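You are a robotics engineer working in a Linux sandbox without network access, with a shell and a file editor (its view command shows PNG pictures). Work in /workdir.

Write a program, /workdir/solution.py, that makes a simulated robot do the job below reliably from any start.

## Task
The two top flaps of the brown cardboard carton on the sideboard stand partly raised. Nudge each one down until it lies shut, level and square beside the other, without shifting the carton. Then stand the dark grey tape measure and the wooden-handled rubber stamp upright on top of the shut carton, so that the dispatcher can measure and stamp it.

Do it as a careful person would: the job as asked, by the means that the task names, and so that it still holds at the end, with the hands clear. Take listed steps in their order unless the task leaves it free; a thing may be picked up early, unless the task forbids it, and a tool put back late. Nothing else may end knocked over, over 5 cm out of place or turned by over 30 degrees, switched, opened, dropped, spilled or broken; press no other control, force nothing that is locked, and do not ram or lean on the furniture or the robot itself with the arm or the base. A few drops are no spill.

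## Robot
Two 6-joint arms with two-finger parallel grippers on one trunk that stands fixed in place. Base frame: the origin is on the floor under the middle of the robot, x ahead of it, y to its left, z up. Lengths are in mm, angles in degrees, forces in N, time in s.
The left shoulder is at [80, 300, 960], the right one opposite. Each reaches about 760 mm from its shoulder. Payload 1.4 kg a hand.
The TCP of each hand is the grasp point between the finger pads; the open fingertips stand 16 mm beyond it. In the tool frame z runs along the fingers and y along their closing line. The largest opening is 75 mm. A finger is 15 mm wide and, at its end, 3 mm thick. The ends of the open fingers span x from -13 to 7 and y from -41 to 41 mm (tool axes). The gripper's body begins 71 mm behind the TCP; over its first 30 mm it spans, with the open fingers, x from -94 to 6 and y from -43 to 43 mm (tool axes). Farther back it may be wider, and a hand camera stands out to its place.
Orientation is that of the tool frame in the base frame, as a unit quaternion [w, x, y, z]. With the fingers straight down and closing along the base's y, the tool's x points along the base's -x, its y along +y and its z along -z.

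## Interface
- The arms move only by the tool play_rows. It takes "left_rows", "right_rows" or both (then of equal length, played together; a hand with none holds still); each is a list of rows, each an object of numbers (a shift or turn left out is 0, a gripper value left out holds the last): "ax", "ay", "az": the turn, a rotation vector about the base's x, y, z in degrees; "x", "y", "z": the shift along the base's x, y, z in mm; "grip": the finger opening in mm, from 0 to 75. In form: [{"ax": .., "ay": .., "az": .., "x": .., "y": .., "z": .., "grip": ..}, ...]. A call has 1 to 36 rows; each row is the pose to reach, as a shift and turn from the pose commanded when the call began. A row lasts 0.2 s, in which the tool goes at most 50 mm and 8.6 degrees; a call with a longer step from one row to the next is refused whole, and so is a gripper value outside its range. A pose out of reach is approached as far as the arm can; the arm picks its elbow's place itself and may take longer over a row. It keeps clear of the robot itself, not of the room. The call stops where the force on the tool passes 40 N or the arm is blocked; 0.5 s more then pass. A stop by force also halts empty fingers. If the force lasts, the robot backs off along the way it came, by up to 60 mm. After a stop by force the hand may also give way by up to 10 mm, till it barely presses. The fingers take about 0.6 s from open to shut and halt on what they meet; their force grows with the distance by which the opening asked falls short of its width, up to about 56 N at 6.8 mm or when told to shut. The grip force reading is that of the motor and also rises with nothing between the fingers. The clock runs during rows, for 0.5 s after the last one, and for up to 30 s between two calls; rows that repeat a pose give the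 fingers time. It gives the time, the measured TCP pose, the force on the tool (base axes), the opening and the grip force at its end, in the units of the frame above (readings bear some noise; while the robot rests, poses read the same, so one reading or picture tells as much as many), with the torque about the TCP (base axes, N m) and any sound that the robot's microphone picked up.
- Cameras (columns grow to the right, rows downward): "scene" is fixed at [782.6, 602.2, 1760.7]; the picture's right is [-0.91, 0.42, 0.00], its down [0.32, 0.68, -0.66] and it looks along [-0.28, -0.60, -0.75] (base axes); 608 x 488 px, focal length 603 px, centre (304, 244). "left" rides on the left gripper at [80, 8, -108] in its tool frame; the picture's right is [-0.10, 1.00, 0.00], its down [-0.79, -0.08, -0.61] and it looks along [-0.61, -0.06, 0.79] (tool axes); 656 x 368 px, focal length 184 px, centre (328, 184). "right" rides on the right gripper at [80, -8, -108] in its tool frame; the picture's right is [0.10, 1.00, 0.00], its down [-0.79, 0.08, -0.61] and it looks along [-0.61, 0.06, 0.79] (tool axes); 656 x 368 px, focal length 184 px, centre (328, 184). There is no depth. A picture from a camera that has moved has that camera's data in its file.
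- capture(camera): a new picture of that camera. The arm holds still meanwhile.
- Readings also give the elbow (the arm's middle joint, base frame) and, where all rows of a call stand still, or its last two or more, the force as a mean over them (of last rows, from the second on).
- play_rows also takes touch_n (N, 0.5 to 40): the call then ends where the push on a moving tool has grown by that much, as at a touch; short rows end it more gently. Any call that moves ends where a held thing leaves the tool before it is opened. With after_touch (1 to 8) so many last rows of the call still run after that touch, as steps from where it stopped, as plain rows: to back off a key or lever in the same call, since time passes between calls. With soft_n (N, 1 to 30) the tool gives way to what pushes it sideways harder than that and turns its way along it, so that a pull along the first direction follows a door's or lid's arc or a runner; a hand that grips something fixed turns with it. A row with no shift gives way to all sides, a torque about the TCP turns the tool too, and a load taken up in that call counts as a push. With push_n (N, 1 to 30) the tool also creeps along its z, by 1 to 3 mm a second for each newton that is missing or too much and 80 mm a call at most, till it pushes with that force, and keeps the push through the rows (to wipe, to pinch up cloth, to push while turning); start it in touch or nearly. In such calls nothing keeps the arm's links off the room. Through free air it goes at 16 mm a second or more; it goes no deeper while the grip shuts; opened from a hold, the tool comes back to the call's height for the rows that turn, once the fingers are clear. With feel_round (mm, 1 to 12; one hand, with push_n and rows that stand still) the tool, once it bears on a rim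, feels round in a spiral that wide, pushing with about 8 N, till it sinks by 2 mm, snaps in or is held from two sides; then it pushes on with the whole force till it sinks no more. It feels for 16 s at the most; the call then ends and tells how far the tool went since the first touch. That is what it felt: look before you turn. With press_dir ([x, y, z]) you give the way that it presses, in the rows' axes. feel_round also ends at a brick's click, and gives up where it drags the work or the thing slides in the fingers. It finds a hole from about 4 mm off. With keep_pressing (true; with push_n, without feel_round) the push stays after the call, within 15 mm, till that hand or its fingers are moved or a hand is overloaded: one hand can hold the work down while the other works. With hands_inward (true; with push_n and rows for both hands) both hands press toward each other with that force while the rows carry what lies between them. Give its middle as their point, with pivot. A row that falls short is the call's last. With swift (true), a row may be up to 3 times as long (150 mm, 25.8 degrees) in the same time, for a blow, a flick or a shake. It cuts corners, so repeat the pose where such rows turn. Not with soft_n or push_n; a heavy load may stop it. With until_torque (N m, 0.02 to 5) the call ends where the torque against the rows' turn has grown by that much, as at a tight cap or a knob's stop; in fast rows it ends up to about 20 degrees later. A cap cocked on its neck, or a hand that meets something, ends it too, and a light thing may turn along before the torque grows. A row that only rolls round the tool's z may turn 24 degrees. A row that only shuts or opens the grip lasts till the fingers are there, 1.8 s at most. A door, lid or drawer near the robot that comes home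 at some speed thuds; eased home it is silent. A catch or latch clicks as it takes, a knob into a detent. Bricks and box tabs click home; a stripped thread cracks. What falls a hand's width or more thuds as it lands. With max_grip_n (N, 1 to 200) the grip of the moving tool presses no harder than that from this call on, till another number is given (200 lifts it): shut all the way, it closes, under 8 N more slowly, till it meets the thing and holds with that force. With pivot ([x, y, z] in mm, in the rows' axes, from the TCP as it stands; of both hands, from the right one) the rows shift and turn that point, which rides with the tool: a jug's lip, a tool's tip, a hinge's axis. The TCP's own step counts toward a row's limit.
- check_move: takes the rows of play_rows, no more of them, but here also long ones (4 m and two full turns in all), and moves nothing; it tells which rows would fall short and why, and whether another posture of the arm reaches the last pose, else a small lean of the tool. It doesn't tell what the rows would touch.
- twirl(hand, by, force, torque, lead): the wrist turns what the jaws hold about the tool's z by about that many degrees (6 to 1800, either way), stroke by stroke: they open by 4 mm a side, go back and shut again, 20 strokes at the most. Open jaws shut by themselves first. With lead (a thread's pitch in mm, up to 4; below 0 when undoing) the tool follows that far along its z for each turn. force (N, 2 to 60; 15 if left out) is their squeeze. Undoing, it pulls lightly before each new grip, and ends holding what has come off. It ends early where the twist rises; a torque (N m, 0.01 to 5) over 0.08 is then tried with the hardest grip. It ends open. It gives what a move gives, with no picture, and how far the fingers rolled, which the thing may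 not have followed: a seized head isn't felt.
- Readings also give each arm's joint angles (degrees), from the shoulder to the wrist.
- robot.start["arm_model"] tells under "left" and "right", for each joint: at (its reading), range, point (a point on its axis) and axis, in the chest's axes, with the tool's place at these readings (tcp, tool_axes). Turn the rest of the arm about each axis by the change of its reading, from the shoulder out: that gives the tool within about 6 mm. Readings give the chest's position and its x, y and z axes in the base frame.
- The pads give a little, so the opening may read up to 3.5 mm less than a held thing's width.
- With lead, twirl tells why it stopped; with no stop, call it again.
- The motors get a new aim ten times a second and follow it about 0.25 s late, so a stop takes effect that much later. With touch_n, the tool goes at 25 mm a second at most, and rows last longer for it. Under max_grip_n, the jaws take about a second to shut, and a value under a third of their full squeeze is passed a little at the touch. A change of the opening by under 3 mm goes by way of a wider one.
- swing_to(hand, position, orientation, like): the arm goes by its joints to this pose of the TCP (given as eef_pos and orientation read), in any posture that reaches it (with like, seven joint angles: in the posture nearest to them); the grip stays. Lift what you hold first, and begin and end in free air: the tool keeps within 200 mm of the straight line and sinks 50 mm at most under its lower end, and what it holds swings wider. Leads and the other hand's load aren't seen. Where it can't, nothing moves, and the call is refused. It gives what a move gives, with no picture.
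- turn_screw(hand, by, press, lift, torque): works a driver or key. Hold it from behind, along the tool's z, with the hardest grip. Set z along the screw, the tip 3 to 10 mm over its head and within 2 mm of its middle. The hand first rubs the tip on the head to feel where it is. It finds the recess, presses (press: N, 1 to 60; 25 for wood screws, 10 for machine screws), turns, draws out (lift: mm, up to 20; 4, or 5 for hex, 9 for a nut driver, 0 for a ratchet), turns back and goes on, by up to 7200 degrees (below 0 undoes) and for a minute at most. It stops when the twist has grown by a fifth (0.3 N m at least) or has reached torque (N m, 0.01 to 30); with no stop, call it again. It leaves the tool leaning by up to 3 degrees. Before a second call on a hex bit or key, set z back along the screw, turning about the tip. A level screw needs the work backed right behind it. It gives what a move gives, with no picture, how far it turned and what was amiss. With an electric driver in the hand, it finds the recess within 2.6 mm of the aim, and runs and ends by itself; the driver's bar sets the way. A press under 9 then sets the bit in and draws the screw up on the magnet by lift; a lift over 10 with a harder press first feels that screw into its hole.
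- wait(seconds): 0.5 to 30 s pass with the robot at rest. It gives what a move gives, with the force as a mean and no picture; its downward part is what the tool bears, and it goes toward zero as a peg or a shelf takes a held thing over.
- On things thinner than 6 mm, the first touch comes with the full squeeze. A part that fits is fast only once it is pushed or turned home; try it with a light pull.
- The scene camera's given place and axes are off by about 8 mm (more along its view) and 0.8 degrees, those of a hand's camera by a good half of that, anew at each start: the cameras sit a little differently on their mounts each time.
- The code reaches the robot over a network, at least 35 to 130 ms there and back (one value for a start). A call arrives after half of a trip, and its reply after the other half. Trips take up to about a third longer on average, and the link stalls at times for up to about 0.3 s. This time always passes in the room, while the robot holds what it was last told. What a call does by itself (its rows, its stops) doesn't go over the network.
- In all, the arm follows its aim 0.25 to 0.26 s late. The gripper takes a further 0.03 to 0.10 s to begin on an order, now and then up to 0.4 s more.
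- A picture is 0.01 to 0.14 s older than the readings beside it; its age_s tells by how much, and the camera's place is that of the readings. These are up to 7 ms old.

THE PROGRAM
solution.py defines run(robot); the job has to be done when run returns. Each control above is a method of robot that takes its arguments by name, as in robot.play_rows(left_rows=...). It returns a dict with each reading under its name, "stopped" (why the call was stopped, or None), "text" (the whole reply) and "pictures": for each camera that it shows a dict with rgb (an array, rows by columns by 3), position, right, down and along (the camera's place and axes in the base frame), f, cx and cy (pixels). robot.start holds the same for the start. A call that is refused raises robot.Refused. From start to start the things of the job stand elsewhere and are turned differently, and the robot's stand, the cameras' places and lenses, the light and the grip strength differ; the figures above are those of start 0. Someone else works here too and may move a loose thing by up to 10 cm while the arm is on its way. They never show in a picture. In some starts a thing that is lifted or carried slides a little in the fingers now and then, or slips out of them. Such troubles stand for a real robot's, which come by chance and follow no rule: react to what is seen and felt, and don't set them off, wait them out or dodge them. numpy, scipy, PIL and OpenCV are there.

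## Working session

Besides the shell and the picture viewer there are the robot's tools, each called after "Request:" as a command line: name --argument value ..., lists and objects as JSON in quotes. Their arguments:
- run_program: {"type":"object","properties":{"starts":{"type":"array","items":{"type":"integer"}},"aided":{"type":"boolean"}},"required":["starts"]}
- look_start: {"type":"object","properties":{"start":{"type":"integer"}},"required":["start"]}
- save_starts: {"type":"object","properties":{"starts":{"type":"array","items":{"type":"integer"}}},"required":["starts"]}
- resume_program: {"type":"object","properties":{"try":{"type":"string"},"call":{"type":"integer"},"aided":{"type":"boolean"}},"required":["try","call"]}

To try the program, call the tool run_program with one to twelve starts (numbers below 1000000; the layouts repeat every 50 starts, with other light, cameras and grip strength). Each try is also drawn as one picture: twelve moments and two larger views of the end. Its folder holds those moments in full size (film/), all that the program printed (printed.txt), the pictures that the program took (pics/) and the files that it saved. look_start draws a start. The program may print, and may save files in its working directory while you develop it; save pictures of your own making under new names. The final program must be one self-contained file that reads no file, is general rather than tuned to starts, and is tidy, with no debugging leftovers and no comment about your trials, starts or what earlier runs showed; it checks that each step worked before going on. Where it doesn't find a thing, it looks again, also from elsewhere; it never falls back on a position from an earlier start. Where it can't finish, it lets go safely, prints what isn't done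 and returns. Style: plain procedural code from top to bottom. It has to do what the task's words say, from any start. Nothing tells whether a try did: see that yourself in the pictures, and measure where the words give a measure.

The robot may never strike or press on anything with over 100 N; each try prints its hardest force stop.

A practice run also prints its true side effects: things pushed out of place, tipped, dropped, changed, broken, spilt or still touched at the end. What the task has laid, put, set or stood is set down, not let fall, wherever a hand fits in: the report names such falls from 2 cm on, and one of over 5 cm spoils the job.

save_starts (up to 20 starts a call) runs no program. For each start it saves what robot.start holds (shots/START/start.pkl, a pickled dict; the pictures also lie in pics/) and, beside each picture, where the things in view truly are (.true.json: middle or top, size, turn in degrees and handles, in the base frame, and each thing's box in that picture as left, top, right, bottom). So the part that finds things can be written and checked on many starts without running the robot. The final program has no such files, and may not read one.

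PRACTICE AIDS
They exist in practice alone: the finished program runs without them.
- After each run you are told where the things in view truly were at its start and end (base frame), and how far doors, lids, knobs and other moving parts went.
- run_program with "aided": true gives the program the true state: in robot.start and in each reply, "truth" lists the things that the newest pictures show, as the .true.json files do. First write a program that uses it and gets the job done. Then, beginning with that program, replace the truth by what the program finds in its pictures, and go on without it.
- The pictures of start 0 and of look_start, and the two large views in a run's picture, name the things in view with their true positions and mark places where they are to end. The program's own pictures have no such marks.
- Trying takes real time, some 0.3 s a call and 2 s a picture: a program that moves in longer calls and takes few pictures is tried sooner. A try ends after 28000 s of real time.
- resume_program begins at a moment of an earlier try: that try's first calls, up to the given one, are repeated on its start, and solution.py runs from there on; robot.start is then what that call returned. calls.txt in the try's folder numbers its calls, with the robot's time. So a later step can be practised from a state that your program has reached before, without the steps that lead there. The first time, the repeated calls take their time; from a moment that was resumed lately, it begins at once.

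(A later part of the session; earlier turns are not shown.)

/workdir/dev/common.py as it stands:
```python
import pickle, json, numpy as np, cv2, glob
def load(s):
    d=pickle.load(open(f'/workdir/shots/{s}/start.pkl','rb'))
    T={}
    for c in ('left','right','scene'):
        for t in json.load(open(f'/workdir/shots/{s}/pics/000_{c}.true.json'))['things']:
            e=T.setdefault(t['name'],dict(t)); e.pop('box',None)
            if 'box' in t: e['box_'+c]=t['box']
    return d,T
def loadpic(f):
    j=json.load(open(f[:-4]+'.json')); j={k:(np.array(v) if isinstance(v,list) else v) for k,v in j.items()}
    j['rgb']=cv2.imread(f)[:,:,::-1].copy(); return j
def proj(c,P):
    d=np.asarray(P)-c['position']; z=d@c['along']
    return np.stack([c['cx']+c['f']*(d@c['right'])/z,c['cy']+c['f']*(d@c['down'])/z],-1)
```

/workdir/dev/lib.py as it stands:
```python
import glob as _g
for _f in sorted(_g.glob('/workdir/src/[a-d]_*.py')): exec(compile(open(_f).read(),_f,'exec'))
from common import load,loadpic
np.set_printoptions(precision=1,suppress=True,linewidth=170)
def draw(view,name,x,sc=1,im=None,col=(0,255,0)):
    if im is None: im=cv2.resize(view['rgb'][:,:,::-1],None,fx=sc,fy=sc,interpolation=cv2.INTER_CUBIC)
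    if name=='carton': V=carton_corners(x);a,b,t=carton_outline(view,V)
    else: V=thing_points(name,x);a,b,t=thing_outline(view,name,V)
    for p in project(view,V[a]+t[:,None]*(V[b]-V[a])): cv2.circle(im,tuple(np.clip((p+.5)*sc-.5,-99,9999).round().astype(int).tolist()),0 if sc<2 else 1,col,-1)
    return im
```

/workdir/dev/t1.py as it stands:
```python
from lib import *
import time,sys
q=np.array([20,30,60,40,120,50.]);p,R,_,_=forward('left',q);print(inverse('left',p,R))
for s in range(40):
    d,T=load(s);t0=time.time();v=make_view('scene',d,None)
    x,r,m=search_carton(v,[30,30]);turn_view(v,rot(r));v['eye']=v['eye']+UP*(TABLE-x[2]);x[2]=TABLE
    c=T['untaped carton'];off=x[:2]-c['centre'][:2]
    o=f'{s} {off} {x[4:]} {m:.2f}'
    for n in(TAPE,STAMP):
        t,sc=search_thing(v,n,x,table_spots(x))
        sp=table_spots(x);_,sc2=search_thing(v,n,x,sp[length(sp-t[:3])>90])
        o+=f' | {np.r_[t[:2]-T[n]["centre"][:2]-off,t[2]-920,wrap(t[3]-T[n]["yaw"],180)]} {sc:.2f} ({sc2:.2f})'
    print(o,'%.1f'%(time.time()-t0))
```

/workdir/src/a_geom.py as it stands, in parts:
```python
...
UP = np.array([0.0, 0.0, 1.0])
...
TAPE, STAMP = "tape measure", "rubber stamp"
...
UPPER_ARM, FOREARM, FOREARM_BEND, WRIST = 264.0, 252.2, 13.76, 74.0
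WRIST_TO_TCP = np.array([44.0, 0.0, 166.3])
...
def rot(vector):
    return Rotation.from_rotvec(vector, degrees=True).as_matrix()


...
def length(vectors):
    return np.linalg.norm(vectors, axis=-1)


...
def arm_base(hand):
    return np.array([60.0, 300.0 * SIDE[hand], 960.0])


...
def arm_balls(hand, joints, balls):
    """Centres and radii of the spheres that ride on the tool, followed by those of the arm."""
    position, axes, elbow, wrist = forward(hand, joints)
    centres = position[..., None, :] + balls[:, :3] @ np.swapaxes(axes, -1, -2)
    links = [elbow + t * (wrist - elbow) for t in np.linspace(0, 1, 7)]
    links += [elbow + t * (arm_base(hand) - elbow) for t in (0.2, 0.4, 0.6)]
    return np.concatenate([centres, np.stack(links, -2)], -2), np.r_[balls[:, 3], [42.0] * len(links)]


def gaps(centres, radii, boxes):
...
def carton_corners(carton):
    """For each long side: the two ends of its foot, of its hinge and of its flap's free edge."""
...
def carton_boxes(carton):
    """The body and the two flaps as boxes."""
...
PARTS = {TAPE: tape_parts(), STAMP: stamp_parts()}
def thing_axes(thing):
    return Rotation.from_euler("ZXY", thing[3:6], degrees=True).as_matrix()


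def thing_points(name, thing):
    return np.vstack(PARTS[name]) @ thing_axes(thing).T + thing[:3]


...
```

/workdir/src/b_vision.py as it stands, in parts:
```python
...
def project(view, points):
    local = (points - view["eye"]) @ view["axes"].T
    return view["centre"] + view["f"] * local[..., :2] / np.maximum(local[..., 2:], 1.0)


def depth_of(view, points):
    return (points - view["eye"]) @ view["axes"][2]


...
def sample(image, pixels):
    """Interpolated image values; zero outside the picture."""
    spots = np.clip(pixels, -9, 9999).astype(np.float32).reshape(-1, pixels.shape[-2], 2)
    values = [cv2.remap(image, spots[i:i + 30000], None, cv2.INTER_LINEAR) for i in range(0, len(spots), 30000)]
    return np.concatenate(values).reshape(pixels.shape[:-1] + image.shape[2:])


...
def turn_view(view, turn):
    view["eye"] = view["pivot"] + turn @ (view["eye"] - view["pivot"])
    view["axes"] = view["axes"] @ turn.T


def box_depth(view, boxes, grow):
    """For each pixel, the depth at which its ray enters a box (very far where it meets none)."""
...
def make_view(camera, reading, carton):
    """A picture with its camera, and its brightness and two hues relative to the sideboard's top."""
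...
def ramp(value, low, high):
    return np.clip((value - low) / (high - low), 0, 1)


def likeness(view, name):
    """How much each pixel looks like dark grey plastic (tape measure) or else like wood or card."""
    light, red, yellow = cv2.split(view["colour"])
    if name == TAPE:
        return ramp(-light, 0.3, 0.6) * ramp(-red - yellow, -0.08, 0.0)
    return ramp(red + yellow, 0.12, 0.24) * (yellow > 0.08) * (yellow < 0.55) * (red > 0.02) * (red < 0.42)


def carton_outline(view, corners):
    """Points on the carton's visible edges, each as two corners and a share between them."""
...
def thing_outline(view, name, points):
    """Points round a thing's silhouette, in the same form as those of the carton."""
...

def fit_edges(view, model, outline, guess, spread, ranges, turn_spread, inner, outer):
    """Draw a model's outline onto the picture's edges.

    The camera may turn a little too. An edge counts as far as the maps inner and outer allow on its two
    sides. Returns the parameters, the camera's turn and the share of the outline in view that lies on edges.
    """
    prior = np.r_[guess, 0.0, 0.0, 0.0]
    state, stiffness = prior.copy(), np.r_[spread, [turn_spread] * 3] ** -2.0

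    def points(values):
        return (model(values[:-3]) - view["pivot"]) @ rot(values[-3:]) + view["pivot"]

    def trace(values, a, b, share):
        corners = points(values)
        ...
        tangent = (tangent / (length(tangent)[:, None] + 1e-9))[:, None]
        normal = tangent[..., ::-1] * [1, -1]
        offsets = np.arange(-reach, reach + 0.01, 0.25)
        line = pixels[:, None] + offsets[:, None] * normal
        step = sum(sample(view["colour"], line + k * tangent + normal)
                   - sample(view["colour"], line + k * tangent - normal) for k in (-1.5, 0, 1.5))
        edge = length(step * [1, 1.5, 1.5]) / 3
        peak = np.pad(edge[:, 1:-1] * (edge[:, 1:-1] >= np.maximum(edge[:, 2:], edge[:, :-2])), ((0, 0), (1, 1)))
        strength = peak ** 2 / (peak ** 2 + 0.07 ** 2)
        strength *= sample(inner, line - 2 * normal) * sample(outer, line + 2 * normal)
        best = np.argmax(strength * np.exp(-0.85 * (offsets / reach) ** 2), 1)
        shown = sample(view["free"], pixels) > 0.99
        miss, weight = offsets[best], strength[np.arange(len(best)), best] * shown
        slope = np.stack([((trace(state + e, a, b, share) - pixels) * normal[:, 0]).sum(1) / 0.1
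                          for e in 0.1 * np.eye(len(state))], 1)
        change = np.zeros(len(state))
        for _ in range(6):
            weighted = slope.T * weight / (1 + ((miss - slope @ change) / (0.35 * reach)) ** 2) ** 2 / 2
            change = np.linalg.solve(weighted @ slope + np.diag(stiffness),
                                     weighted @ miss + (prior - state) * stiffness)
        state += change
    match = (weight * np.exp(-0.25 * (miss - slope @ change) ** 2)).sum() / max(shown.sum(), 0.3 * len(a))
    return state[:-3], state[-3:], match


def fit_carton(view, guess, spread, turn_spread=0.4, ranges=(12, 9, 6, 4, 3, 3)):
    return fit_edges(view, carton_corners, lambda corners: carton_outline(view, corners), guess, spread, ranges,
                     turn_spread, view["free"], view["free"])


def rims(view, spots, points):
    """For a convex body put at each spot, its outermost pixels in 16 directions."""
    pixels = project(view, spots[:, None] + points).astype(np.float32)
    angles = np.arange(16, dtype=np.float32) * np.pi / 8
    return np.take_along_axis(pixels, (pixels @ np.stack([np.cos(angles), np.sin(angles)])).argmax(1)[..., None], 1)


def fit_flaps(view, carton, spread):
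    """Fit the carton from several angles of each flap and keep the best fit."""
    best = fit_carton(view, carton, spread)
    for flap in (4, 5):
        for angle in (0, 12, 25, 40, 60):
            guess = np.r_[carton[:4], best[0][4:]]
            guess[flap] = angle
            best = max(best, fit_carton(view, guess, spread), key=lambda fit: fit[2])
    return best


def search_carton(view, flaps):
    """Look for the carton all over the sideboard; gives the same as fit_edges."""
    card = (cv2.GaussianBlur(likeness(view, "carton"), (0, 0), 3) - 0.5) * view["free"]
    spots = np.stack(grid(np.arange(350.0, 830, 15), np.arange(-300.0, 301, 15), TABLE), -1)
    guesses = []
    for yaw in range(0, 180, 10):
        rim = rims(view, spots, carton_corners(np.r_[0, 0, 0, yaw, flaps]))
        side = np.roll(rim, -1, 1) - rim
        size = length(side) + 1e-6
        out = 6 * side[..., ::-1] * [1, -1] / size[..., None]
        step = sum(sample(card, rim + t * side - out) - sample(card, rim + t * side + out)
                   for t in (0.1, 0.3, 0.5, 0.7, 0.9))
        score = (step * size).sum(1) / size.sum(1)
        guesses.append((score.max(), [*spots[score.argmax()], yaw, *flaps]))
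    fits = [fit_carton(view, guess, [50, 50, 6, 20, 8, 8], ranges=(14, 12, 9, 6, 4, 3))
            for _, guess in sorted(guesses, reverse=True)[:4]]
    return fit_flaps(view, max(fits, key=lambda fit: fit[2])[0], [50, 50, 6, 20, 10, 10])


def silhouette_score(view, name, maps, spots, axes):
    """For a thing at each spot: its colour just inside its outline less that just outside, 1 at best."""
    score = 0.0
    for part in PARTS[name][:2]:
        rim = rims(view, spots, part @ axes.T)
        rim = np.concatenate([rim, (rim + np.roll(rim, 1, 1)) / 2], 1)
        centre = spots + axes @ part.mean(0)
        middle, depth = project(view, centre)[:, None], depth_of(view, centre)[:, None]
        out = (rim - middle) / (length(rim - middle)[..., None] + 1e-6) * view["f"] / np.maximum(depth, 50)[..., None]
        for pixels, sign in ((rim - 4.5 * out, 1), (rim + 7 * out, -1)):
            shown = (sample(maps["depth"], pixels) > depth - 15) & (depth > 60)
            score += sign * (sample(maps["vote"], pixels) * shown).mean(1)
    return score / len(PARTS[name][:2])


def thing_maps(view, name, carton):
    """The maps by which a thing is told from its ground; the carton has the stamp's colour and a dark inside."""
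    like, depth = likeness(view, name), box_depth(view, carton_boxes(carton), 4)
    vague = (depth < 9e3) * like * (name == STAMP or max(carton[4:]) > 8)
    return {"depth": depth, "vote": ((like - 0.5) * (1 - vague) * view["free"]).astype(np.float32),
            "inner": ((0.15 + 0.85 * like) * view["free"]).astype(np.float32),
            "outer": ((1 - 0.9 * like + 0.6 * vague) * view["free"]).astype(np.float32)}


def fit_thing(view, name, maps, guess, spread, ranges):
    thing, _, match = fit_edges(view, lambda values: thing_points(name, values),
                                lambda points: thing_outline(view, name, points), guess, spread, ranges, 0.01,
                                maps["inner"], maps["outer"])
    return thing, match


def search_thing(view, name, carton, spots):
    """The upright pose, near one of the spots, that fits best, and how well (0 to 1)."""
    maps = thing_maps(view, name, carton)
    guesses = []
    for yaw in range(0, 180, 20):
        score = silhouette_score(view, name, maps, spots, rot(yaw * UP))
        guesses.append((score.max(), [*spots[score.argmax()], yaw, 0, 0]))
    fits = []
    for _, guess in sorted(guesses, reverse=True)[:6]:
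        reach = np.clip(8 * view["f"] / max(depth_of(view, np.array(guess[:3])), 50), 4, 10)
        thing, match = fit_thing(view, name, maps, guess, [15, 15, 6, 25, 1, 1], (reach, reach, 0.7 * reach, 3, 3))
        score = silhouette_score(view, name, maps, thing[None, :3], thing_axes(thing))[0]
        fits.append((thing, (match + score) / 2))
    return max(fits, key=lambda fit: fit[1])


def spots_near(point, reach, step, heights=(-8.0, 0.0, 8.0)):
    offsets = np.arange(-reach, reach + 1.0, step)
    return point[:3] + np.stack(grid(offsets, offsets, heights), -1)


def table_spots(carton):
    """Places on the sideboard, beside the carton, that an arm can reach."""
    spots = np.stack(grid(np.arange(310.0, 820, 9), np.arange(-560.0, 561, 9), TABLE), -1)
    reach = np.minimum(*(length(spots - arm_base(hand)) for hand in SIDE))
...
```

View /workdir/dev/g.png

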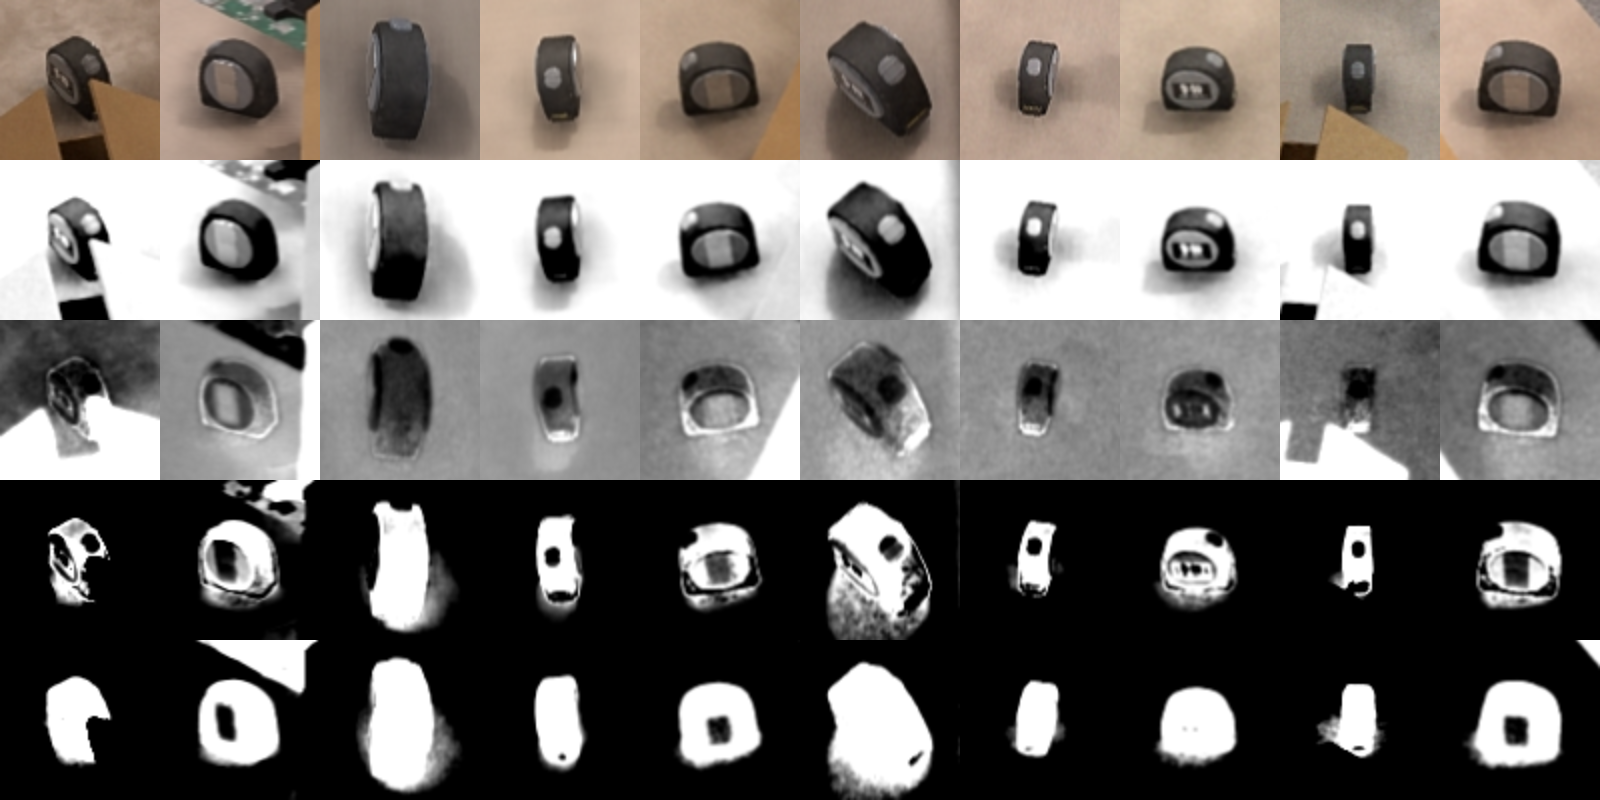

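```bash
cd /workdir/src && python3 - <<'E'
s=open('b_vision.py').read()
s=s.replace("return ramp(-light, 0.3, 0.6) * ramp(-red - yellow, -0.08, 0.0)","return ramp(-light - 2 * np.minimum(red + yellow, 0), 0.4, 0.75) * ramp(red + yellow, 0.33, 0.23)")
s=s.replace("turn_spread, inner, outer):","turn_spread, inner, outer, faint=0.07):").replace("+ 0.07 ** 2)","+ faint ** 2)")
s=s.replace('maps["inner"], maps["outer"])','maps["inner"], maps["outer"], 0.25 if name == TAPE else 0.09)')
open('b_vision.py','w').write(s)
E
cd ../dev && sed -i 's/_,sc2=/t2,sc2=/; s/({sc2:.2f})/({sc2:.2f} {t2[:2].round()})/; s/for n in(TAPE,STAMP)/for n in(TAPE,)/; s/o=f.{s} {off} {x\[4:\]} {m:.2f}./o=str(s)/' t1.py && python3 t1.py | cut -d')' -f1 | paste - -
```

```text
[ 20.  30.  60.  40. 120.  50.]	0 | [ 0.8  6.3 -1.1  0.7] 0.51 (0.33 [770. 314.]
1 | [ 2.8  5.2 -1.3 -2.6] 0.82 (0.46 [385. 142.]	2 | [ 4.3  1.9  0.3 -5.1] 0.66 (0.57 [384. 493.]
3 | [-0.4  1.4  0.5  0.7] 0.56 (0.36 [ 326. -383.]	4 | [ 1.4  2.6 -0.6  1.1] 0.83 (0.33 [319. 307.]
5 | [ 2.7  5.8  2.2 -0.3] 0.73 (0.49 [379.  90.]	6 | [ 0.4  0.7 -0.8  0.1] 0.73 (0.42 [ 340. -285.]
7 | [-2.6 -0.2  1.5 -0.7] 0.62 (0.42 [377. 501.]	8 | [8.1 1.8 0.8 3.4] 0.77 (0.48 [ 792. -467.]
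9 | [ 3.2  2.  -2.1  0.1] 0.70 (0.35 [310. 150.]	10 | [ 1.8  2.4 -0.3 -0.1] 0.77 (0.28 [ 765. -225.]
11 | [  3.5   2.5   0.3 -46.8] 0.78 (0.54 [541. 478.]	12 | [ 1.   0.7 -0.6 -1.6] 0.74 (0.46 [340. -48.]
13 | [0.7 1.  0.4 0. ] 0.61 (0.33 [298. 291.]	14 | [-112.9 -142.9    0.6   -2.6] 0.73 (0.83 [ 547. -301.]
15 | [-4.   1.3  0.6  0.9] 0.58 (0.58 [ 422. -202.]	16 | [ 1.8  5.8  1.  -1.2] 0.78 (0.42 [ 733. -448.]
17 | [ 1.8  2.7 -1.2  1.8] 0.72 (0.52 [392.  88.]	18 | [-1.4  6.3 -2.2  0.9] 0.94 (0.68 [484. 235.]
19 | [ 0.3  0.2  1.1 -0.5] 0.57 (0.25 [769. 259.]	20 | [1.5 2.  1.2 3.3] 0.76 (0.54 [ 300. -352.]
21 | [ 0.5  2.8 -0.1  0.5] 0.75 (0.51 [620. 529.]	22 | [ 2.8  3.2 -1.3  3.4] 0.80 (0.53 [529. 542.]
23 | [-1.7  1.2  1.4 -0.8] 0.67 (0.55 [358. 476.]	24 | [-2.4  6.9  0.7 -3. ] 0.76 (0.69 [371. 229.]
25 | [ 1.8  0.  -1.3 -3.4] 0.74 (0.43 [506. 525.]	26 | [ 2.7  2.9 -1.2  3.3] 0.72 (0.22 [ 317. -364.]
27 | [-1.4  3.6 -1.3  0.1] 0.84 (0.42 [319. 239.]	28 | [-1.8  2.1  0.2  1. ] 0.58 (0.41 [334. 415.]
29 | [2.5 1.1 2.2 0.4] 0.84 (0.49 [521. 529.]	30 | [8.8 5.5 0.4 0.4] 0.74 (0.36 [465. 386.]
31 | [-0.5  1.7 -0.2 -0.1] 0.74 (0.40 [ 329. -505.]	32 | [ 2.3 -0.9  2.8  1.5] 0.80 (0.42 [534. 474.]
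33 | [ 0.4  4.6 -1.1 -0.1] 0.75 (0.33 [ 787. -471.]	34 | [ 0.8  3.9 -0.7 -0.5] 0.64 (0.36 [318. -61.]
35 | [-3.4  1.   0.  -2.5] 0.62 (0.40 [323. 427.]	36 | [ 3.1  2.9 -0.5  0.2] 0.68 (0.33 [ 385. -414.]
37 | [ 2.1  1.2 -0.7  0.1] 0.79 (0.36 [754. 326.]	38 | [ 4.6  2.8  1.1 -0.8] 0.53 (0.39 [ 778. -352.]
39 | [ 8.3  5.1 -1.   3.7] 0.81 (0.49 [321. 478.]	
```

```bash
cd /workdir/dev && cat > t3.py <<'E'
from lib import *
rows=[[],[]]
for s,p in ((3,0),(13,0),(19,0),(38,0),(14,(430,-448)),(15,(422,-202)),(24,(371,229))):
    d,T=load(s);v=make_view('scene',d,None)
    x,r,m=search_carton(v,[30,30]);turn_view(v,rot(r));v['eye']=v['eye']+UP*(TABLE-x[2]);x[2]=TABLE
    p=np.r_[p or T[TAPE]['centre'][:2],920]
    t,sc=search_thing(v,TAPE,x,spots_near(p,40,5,[0]));M=thing_maps(v,TAPE,x)
    print(s,sc,silhouette_score(v,TAPE,M,t[None,:3],thing_axes(t))[0])
    c=project(v,t[:3]+33*UP)*3
    rows[0].append(cv2.getRectSubPix(draw(v,TAPE,t,3),(240,240),tuple(c)))
    rows[1].append(cv2.getRectSubPix(draw(v,TAPE,t,3,cv2.resize(np.dstack([(M['vote']*254+128).astype(np.uint8)]*3),None,fx=3,fy=3)),(240,240),tuple(c)))
cv2.imwrite('g.png',np.vstack([np.hstack(R) for R in rows]))
E
python3 t3.py
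```

```text
3 0.5559668894009968 0.66133237
13 0.6065617541161876 0.70051897
19 0.5672207591450398 0.6428381
38 0.5277266834590246 0.47721612
14 0.729712131400984 0.93211854
15 0.5803090632770982 0.7023675
24 0.6819085764167059 0.64702606
```

View /workdir/dev/g.png

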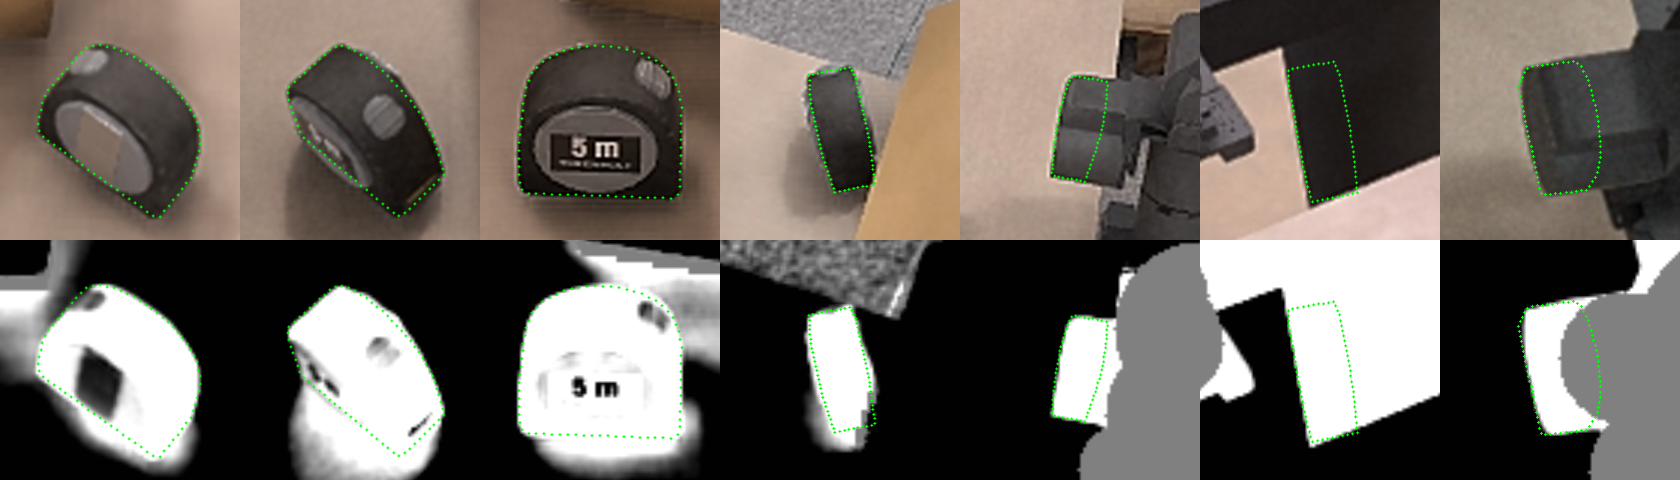

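```bash
cd /workdir/src && python3 - <<'E'
s=open('a_geom.py').read()
s=s.replace("""    links += [elbow + t * (arm_base(hand) - elbow) for t in (0.2, 0.4, 0.6)]
""","""    links += [elbow + t * (arm_base(hand) - elbow) for t in (0.2, 0.4, 0.6)]
    knuckle, across = position - axes @ WRIST_TO_TCP, np.cross(UP, wrist - arm_base(hand))
    links.append(knuckle + 52 * np.cross((knuckle - wrist) / WRIST, across / length(across)[..., None]))
""")
open('a_geom.py','w').write(s)
s=open('b_vision.py').read()
s=s.replace("turn_spread, inner, outer, faint=0.07):","turn_spread, judge):").replace("+ faint ** 2)","+ 0.07 ** 2)")
s=s.replace("""An edge counts as far as the maps inner and outer allow on its two
    sides. Returns the parameters, the camera's turn and the share of the outline in view that lies on edges.
""","""judge(inside, outside) tells, from the pixels on an edge's two sides,
    how far it counts and whether it is in view. Returns the parameters, the camera's turn and how much
    of the outline lies on edges (0 to 1).
""")
s=s.replace("strength *= sample(inner, line - 2 * normal) * sample(outer, line + 2 * normal)","strength *= judge(line - 2 * normal, line + 2 * normal)[0]")
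s=s.replace("""shown = sample(view["free"], pixels) > 0.99""","shown = judge(pixels - 2 * normal[:, 0], pixels + 2 * normal[:, 0])[1]")
s=s.replace("/ max(shown.sum(), 0.3 * len(a))","/ (0.8 * shown.sum() + 0.2 * len(a))")
a=s.index("def fit_carton");b=s.index("def rims")
s=s[:a]+'''def fit_carton(view, guess, spread, turn_spread=0.4, ranges=(12, 9, 6, 4, 3, 3)):
    def judge(inside, outside):
        shown = sample(view["free"], inside) * sample(view["free"], outside) > 0.99
        return shown, shown

    return fit_edges(view, carton_corners, lambda corners: carton_outline(view, corners), guess, spread, ranges,
                     turn_spread, judge)


'''+s[b:]
a=s.index("def rims");b=s.index("def fit_flaps")
s=s[:a]+'''def rims(view, spots, points, shares):
    """For a convex body put at each spot: pixels on its outline, their outward normals and their weights."""
    pixels = project(view, spots[:, None] + points).astype(np.float32)
    angles = np.arange(14, dtype=np.float32) * np.pi / 7
    rim = np.take_along_axis(pixels, (pixels @ np.stack([np.cos(angles), np.sin(angles)])).argmax(1)[..., None], 1)
    side = np.roll(rim, -1, 1) - rim
    pixels = np.concatenate([rim + share * side for share in shares], 1)
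    side = np.tile(side, (1, len(shares), 1))
    size = length(side) + 1e-6
    return pixels, side[..., ::-1] * [1, -1] / size[..., None], size / size.sum(1, keepdims=True)


'''+s[b:]
a=s.index("        rim = rims(view, spots, carton_corners");b=s.index("        guesses.append((score.max(), [*spots[score.argmax()], yaw, *flaps]))")
s=s[:a]+'''        rim, out, weight = rims(view, spots, carton_corners(np.r_[0, 0, 0, yaw, flaps]), (0.1, 0.3, 0.5, 0.7, 0.9))
        score = ((sample(card, rim - 6 * out) - sample(card, rim + 6 * out)) * weight).sum(1)
'''+s[b:]
a=s.index("def silhouette_score");b=s.index("def spots_near")
s=s[:a]+'''def thing_maps(view, name, carton):
    """The maps by which a thing is told from its ground. Against the carton, the stamp's colour tells nothing."""
    light, red, yellow = cv2.split(view["colour"])
    like, depth = likeness(view, name), box_depth(view, carton_boxes(carton), 4)
    level = (red + yellow) / 0.13 if name == STAMP else (-light - 1.5 * (red + yellow)) / 0.3
    vague = (depth < 9e3) * like * (name == STAMP)
    return np.dstack([like, level, vague, depth * (view["free"] > 0)]).astype(np.float32)


def judge_rim(maps, depth, inside, outside):
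    """How much pairs of pixels look like the rim of a thing at that depth, and whether it would show there."""
    inner, outer = sample(maps, inside), sample(maps, outside)
    shown = (np.minimum(inner[..., 3], outer[..., 3]) > depth - 30) & (depth > 60)
    contrast = np.maximum(ramp(inner[..., 1] - outer[..., 1], 0.2, 1.2), 0.5 * outer[..., 2])
    return (0.15 + 0.85 * inner[..., 0]) * contrast * shown, shown


def fit_thing(view, name, maps, guess, spread):
    """The pose near the guess that fits the picture best, and how well (0 to 1)."""
    depth = max(depth_of(view, np.array(guess[:3]) + 35 * UP), 50)
    reach = np.clip(8 * view["f"] / depth, 4, 10)
    thing, _, match = fit_edges(view, lambda values: thing_points(name, values),
                                lambda points: thing_outline(view, name, points), guess, spread,
                                (reach, reach, 0.7 * reach, 3, 3), 0.01,
                                lambda inside, outside: judge_rim(maps, depth, inside, outside))
    return thing, match


def search_thing(view, name, carton, spots):
    """The upright pose, near one of the spots, that fits best, and how well."""
    maps = thing_maps(view, name, carton)
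    guesses = []
    for yaw in range(0, 180, 20):
        score = 0.0
        for part in PARTS[name][:2]:
            rim, out, weight = rims(view, spots, part @ rot(yaw * UP).T, (0.25, 0.75))
            depth = depth_of(view, spots + part.mean(0))[:, None]
            out *= 5 * view["f"] / np.maximum(depth, 50)[..., None]
            likely, shown = judge_rim(maps, depth, rim - out, rim + out)
            score += ((likely + 0.3 * ~shown) * weight).sum(1)
        guesses.append([*spots[score.argmax()], yaw, 0, 0])
    return max((fit_thing(view, name, maps, guess, [15, 15, 6, 25, 1, 1]) for guess in guesses),
               key=lambda fit: fit[1])


'''+s[b:]
open('b_vision.py','w').write(s)
E
cd ../dev && sed -i 's/for n in(TAPE,)/for n in(TAPE,STAMP)/' t1.py && python3 t1.py | tr -s ' '
```

```text
[ 20. 30. 60. 40. 120. 50.]
0 | [ 1.2 7.2 -0.5 0.5] 0.73 (0.43 [761. 318.]) | [ 1. -1.7 -2.1 6.1] 0.70 (0.18 [711. 221.]) 3.2
1 | [ 2.7 5.1 -1.5 -1.4] 0.95 (0.44 [384. 177.]) | [-3.9 -1.7 -3.6 1.3] 0.69 (0.21 [576. 140.]) 3.4
2 | [ 4.4 2.4 -0. -4.9] 0.73 (0.59 [743. 536.]) | [ -0.3 -14.8 0.8 -58.6] 0.44 (0.19 [ 454. -130.]) 3.2
3 | [-0.1 0.7 0.6 -0.3] 0.77 (0.44 [319. 404.]) | [-1.3 -4.6 -1.8 -8.8] 0.69 (0.20 [ 458. -199.]) 3.5
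4 | [2.1 3.6 0.3 1.2] 0.89 (0.64 [339. 285.]) | [ 0.4 -1.1 -3.2 2.9] 0.81 (0.35 [774. 167.]) 3.4
5 | [6. 2.4 2.2 8.1] 0.72 (0.46 [ 303. -464.]) | [-0.4 -2.1 -4.5 5.5] 0.63 (0.16 [621. 163.]) 3.4
6 | [ 0.8 -0.1 -0. -0.2] 0.85 (0.43 [ 341. -319.]) | [ 0.5 -1.3 -2.9 -0.9] 0.83 (0.20 [ 496. -132.]) 3.5
7 | [-2. -1.5 3.4 0.5] 0.82 (0.67 [366. 515.]) | [ 3.1 -1.6 -2.1 -4.3] 0.76 (0.17 [ 652. -120.]) 3.5
8 | [8.2 0.1 0.4 6.5] 0.81 (0.59 [689. 474.]) | [ 0.2 -2.4 0.3 5.4] 0.82 (0.17 [645. -92.]) 3.3
9 | [ 4.1 3.3 -1.3 0.2] 0.84 (0.44 [312. 66.]) | [-3.5 1. -3.7 -1.9] 0.82 (0.16 [688. -16.]) 3.7
10 | [4. 3.9 1.6 0.1] 0.90 (0.37 [785. 244.]) | [-1.7 -0.9 -1.8 11.2] 0.68 (0.25 [769. 103.]) 3.4
11 | [ 0. 1. -2.5 -1.5] 0.90 (0.58 [659. 507.]) | [ 6.5 -2.9 -0.2 -1. ] 0.74 (0.18 [700. 44.]) 3.4
12 | [ 3.1 1.3 1.4 -1.4] 0.84 (0.49 [340. -48.]) | [-1.8 -0.7 -3.1 -8.6] 0.70 (0.19 [702. 144.]) 3.3
13 | [ 1.7 1.1 1.5 -0.2] 0.71 (0.34 [ 333. -125.]) | [ 4. -3.6 -0.9 2.5] 0.79 (0.23 [ 740. -154.]) 3.2
14 | [7.6 1.8 0.5 6. ] 0.88 (0.48 [ 420. -451.]) | [-1.8 -4.1 -2.8 3.3] 0.76 (0.18 [571. 97.]) 3.2
15 | [-3. 0.8 1.4 1.2] 0.67 (0.49 [ 425. -202.]) | [ 7.5 -9.4 1.3 -4. ] 0.60 (0.21 [674. -92.]) 3.4
16 | [-0.2 7.6 0.7 -6.6] 0.82 (0.46 [632. 497.]) | [-0.2 -0.2 -2.4 -3.1] 0.68 (0.17 [624. -20.]) 3.2
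17 | [ 2.1 3.4 -0.7 1.1] 0.88 (0.49 [336. 374.]) | [-0.4 -1.8 -2.4 -1.5] 0.67 (0.40 [762. 103.]) 3.2
18 | [-1.2 6. -2.4 0.7] 0.95 (0.61 [486. 236.]) | [-0.7 -0.4 -0.1 -1.7] 0.83 (0.22 [522. 70.]) 3.2
19 | [ 1.3 -1.1 2.7 0.2] 0.89 (0.32 [636. 551.]) | [ 1.3 -5.6 -2.9 -4.5] 0.79 (0.25 [609. -19.]) 3.4
20 | [3.2 2.2 2.6 3.1] 0.90 (0.53 [ 300. -352.]) | [ 5.7 -5.6 -2.7 -7.8] 0.78 (0.23 [642. 183.]) 3.3
21 | [1.2 2.9 0.2 0.8] 0.77 (0.66 [629. 529.]) | [-1.5 -0.6 -2.8 -3.5] 0.76 (0.17 [693. 128.]) 3.2
22 | [ 2.6 3.1 -1.4 3.2] 0.89 (0.50 [529. 542.]) | [-0.6 -2. -2.2 -6. ] 0.67 (0.17 [621. 135.]) 3.3
23 | [-4.3 -0.3 1.8 5.9] 0.60 (0.48 [ 427. -347.]) | [ 1.3 -9.7 -3. -6.3] 0.53 (0.22 [ 545. -123.]) 3.3
24 | [-2.5 6.5 0.7 -3.4] 0.89 (0.58 [318. 325.]) | [ 2.1 -1.9 -3.6 -2.1] 0.81 (0.20 [572. 102.]) 3.3
25 | [ 2. 0.3 -2.1 -3.1] 0.78 (0.50 [658. 527.]) | [ 0.9 -3.1 -2.1 4.4] 0.80 (0.18 [ 383. -144.]) 3.4
26 | [ 2.8 2.9 -1.5 1.4] 0.91 (0.29 [ 334. -364.]) | [ 0.8 -2. -3.1 2.4] 0.86 (0.29 [649. -25.]) 3.1
27 | [-1.4 3.8 -1.4 -0. ] 0.88 (0.37 [ 746. -485.]) | [-1.1 -3.5 -2.7 -1.2] 0.63 (0.14 [579. 53.]) 3.3
28 | [-2.1 5.4 0.2 -6.2] 0.65 (0.42 [ 792. -387.]) | [ 3.8 -0.9 -3.3 -0.5] 0.74 (0.22 [775. -99.]) 3.1
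29 | [2.8 0.6 2.7 0.3] 0.88 (0.57 [659. 531.]) | [ 1.9 -5.5 -1.5 6. ] 0.79 (0.24 [666. -5.]) 3.2
30 | [10.2 6. 1.4 0.7] 0.89 (0.48 [468. 383.]) | [ 1. -1.7 -3.3 -2. ] 0.68 (0.00 [ 742. -488.]) 3.1
31 | [-0.8 2.2 0. -1.9] 0.83 (0.39 [312. 341.]) | [ 1.9 -1.3 -3.3 8.3] 0.63 (0.15 [562. 217.]) 3.1
32 | [ 2.2 -0.9 2.8 1.6] 0.83 (0.55 [687. 475.]) | [ -6.2 -10.6 -0. -0.7] 0.70 (0.24 [ 613. -233.]) 3.2
33 | [ 1. 5.5 -0.4 0.2] 0.86 (0.45 [340. 215.]) | [ 1.9 -0.6 -3.3 0.2] 0.78 (0.16 [787. 89.]) 3.2
34 | [ 1.3 4.4 -0.2 0. ] 0.80 (0.48 [337. -41.]) | [-0.1 -0.1 -3.9 -5.5] 0.82 (0.19 [685. 130.]) 3.2
35 | [-2.1 1.1 1.1 -2.2] 0.76 (0.61 [331. 413.]) | [ 4.9 -0.7 -3.8 2.9] 0.61 (0.23 [ 658. -141.]) 3.2
36 | [4. 3.3 0.1 0.3] 0.80 (0.56 [ 310. -368.]) | [ 0.1 -2.6 -0.6 3.8] 0.83 (0.14 [ 717. -115.]) 3.1
37 | [ 2.2 1.1 -0.8 -0.2] 0.80 (0.47 [502. 555.]) | [ 0.9 -0.9 -1.5 0.6] 0.91 (0.18 [ 535. -169.]) 3.1
38 | [ 4.3 2.5 0.3 -0.8] 0.84 (0.49 [312. 67.]) | [-4.7 0.4 -2.1 -3.4] 0.75 (0.40 [ 606. -122.]) 3.2
39 | [ 8.4 5.1 -0.8 4.7] 0.91 (0.54 [700. 539.]) | [-2.7 -1.5 -1.7 1.4] 0.83 (0.22 [738. -34.]) 3.1
```

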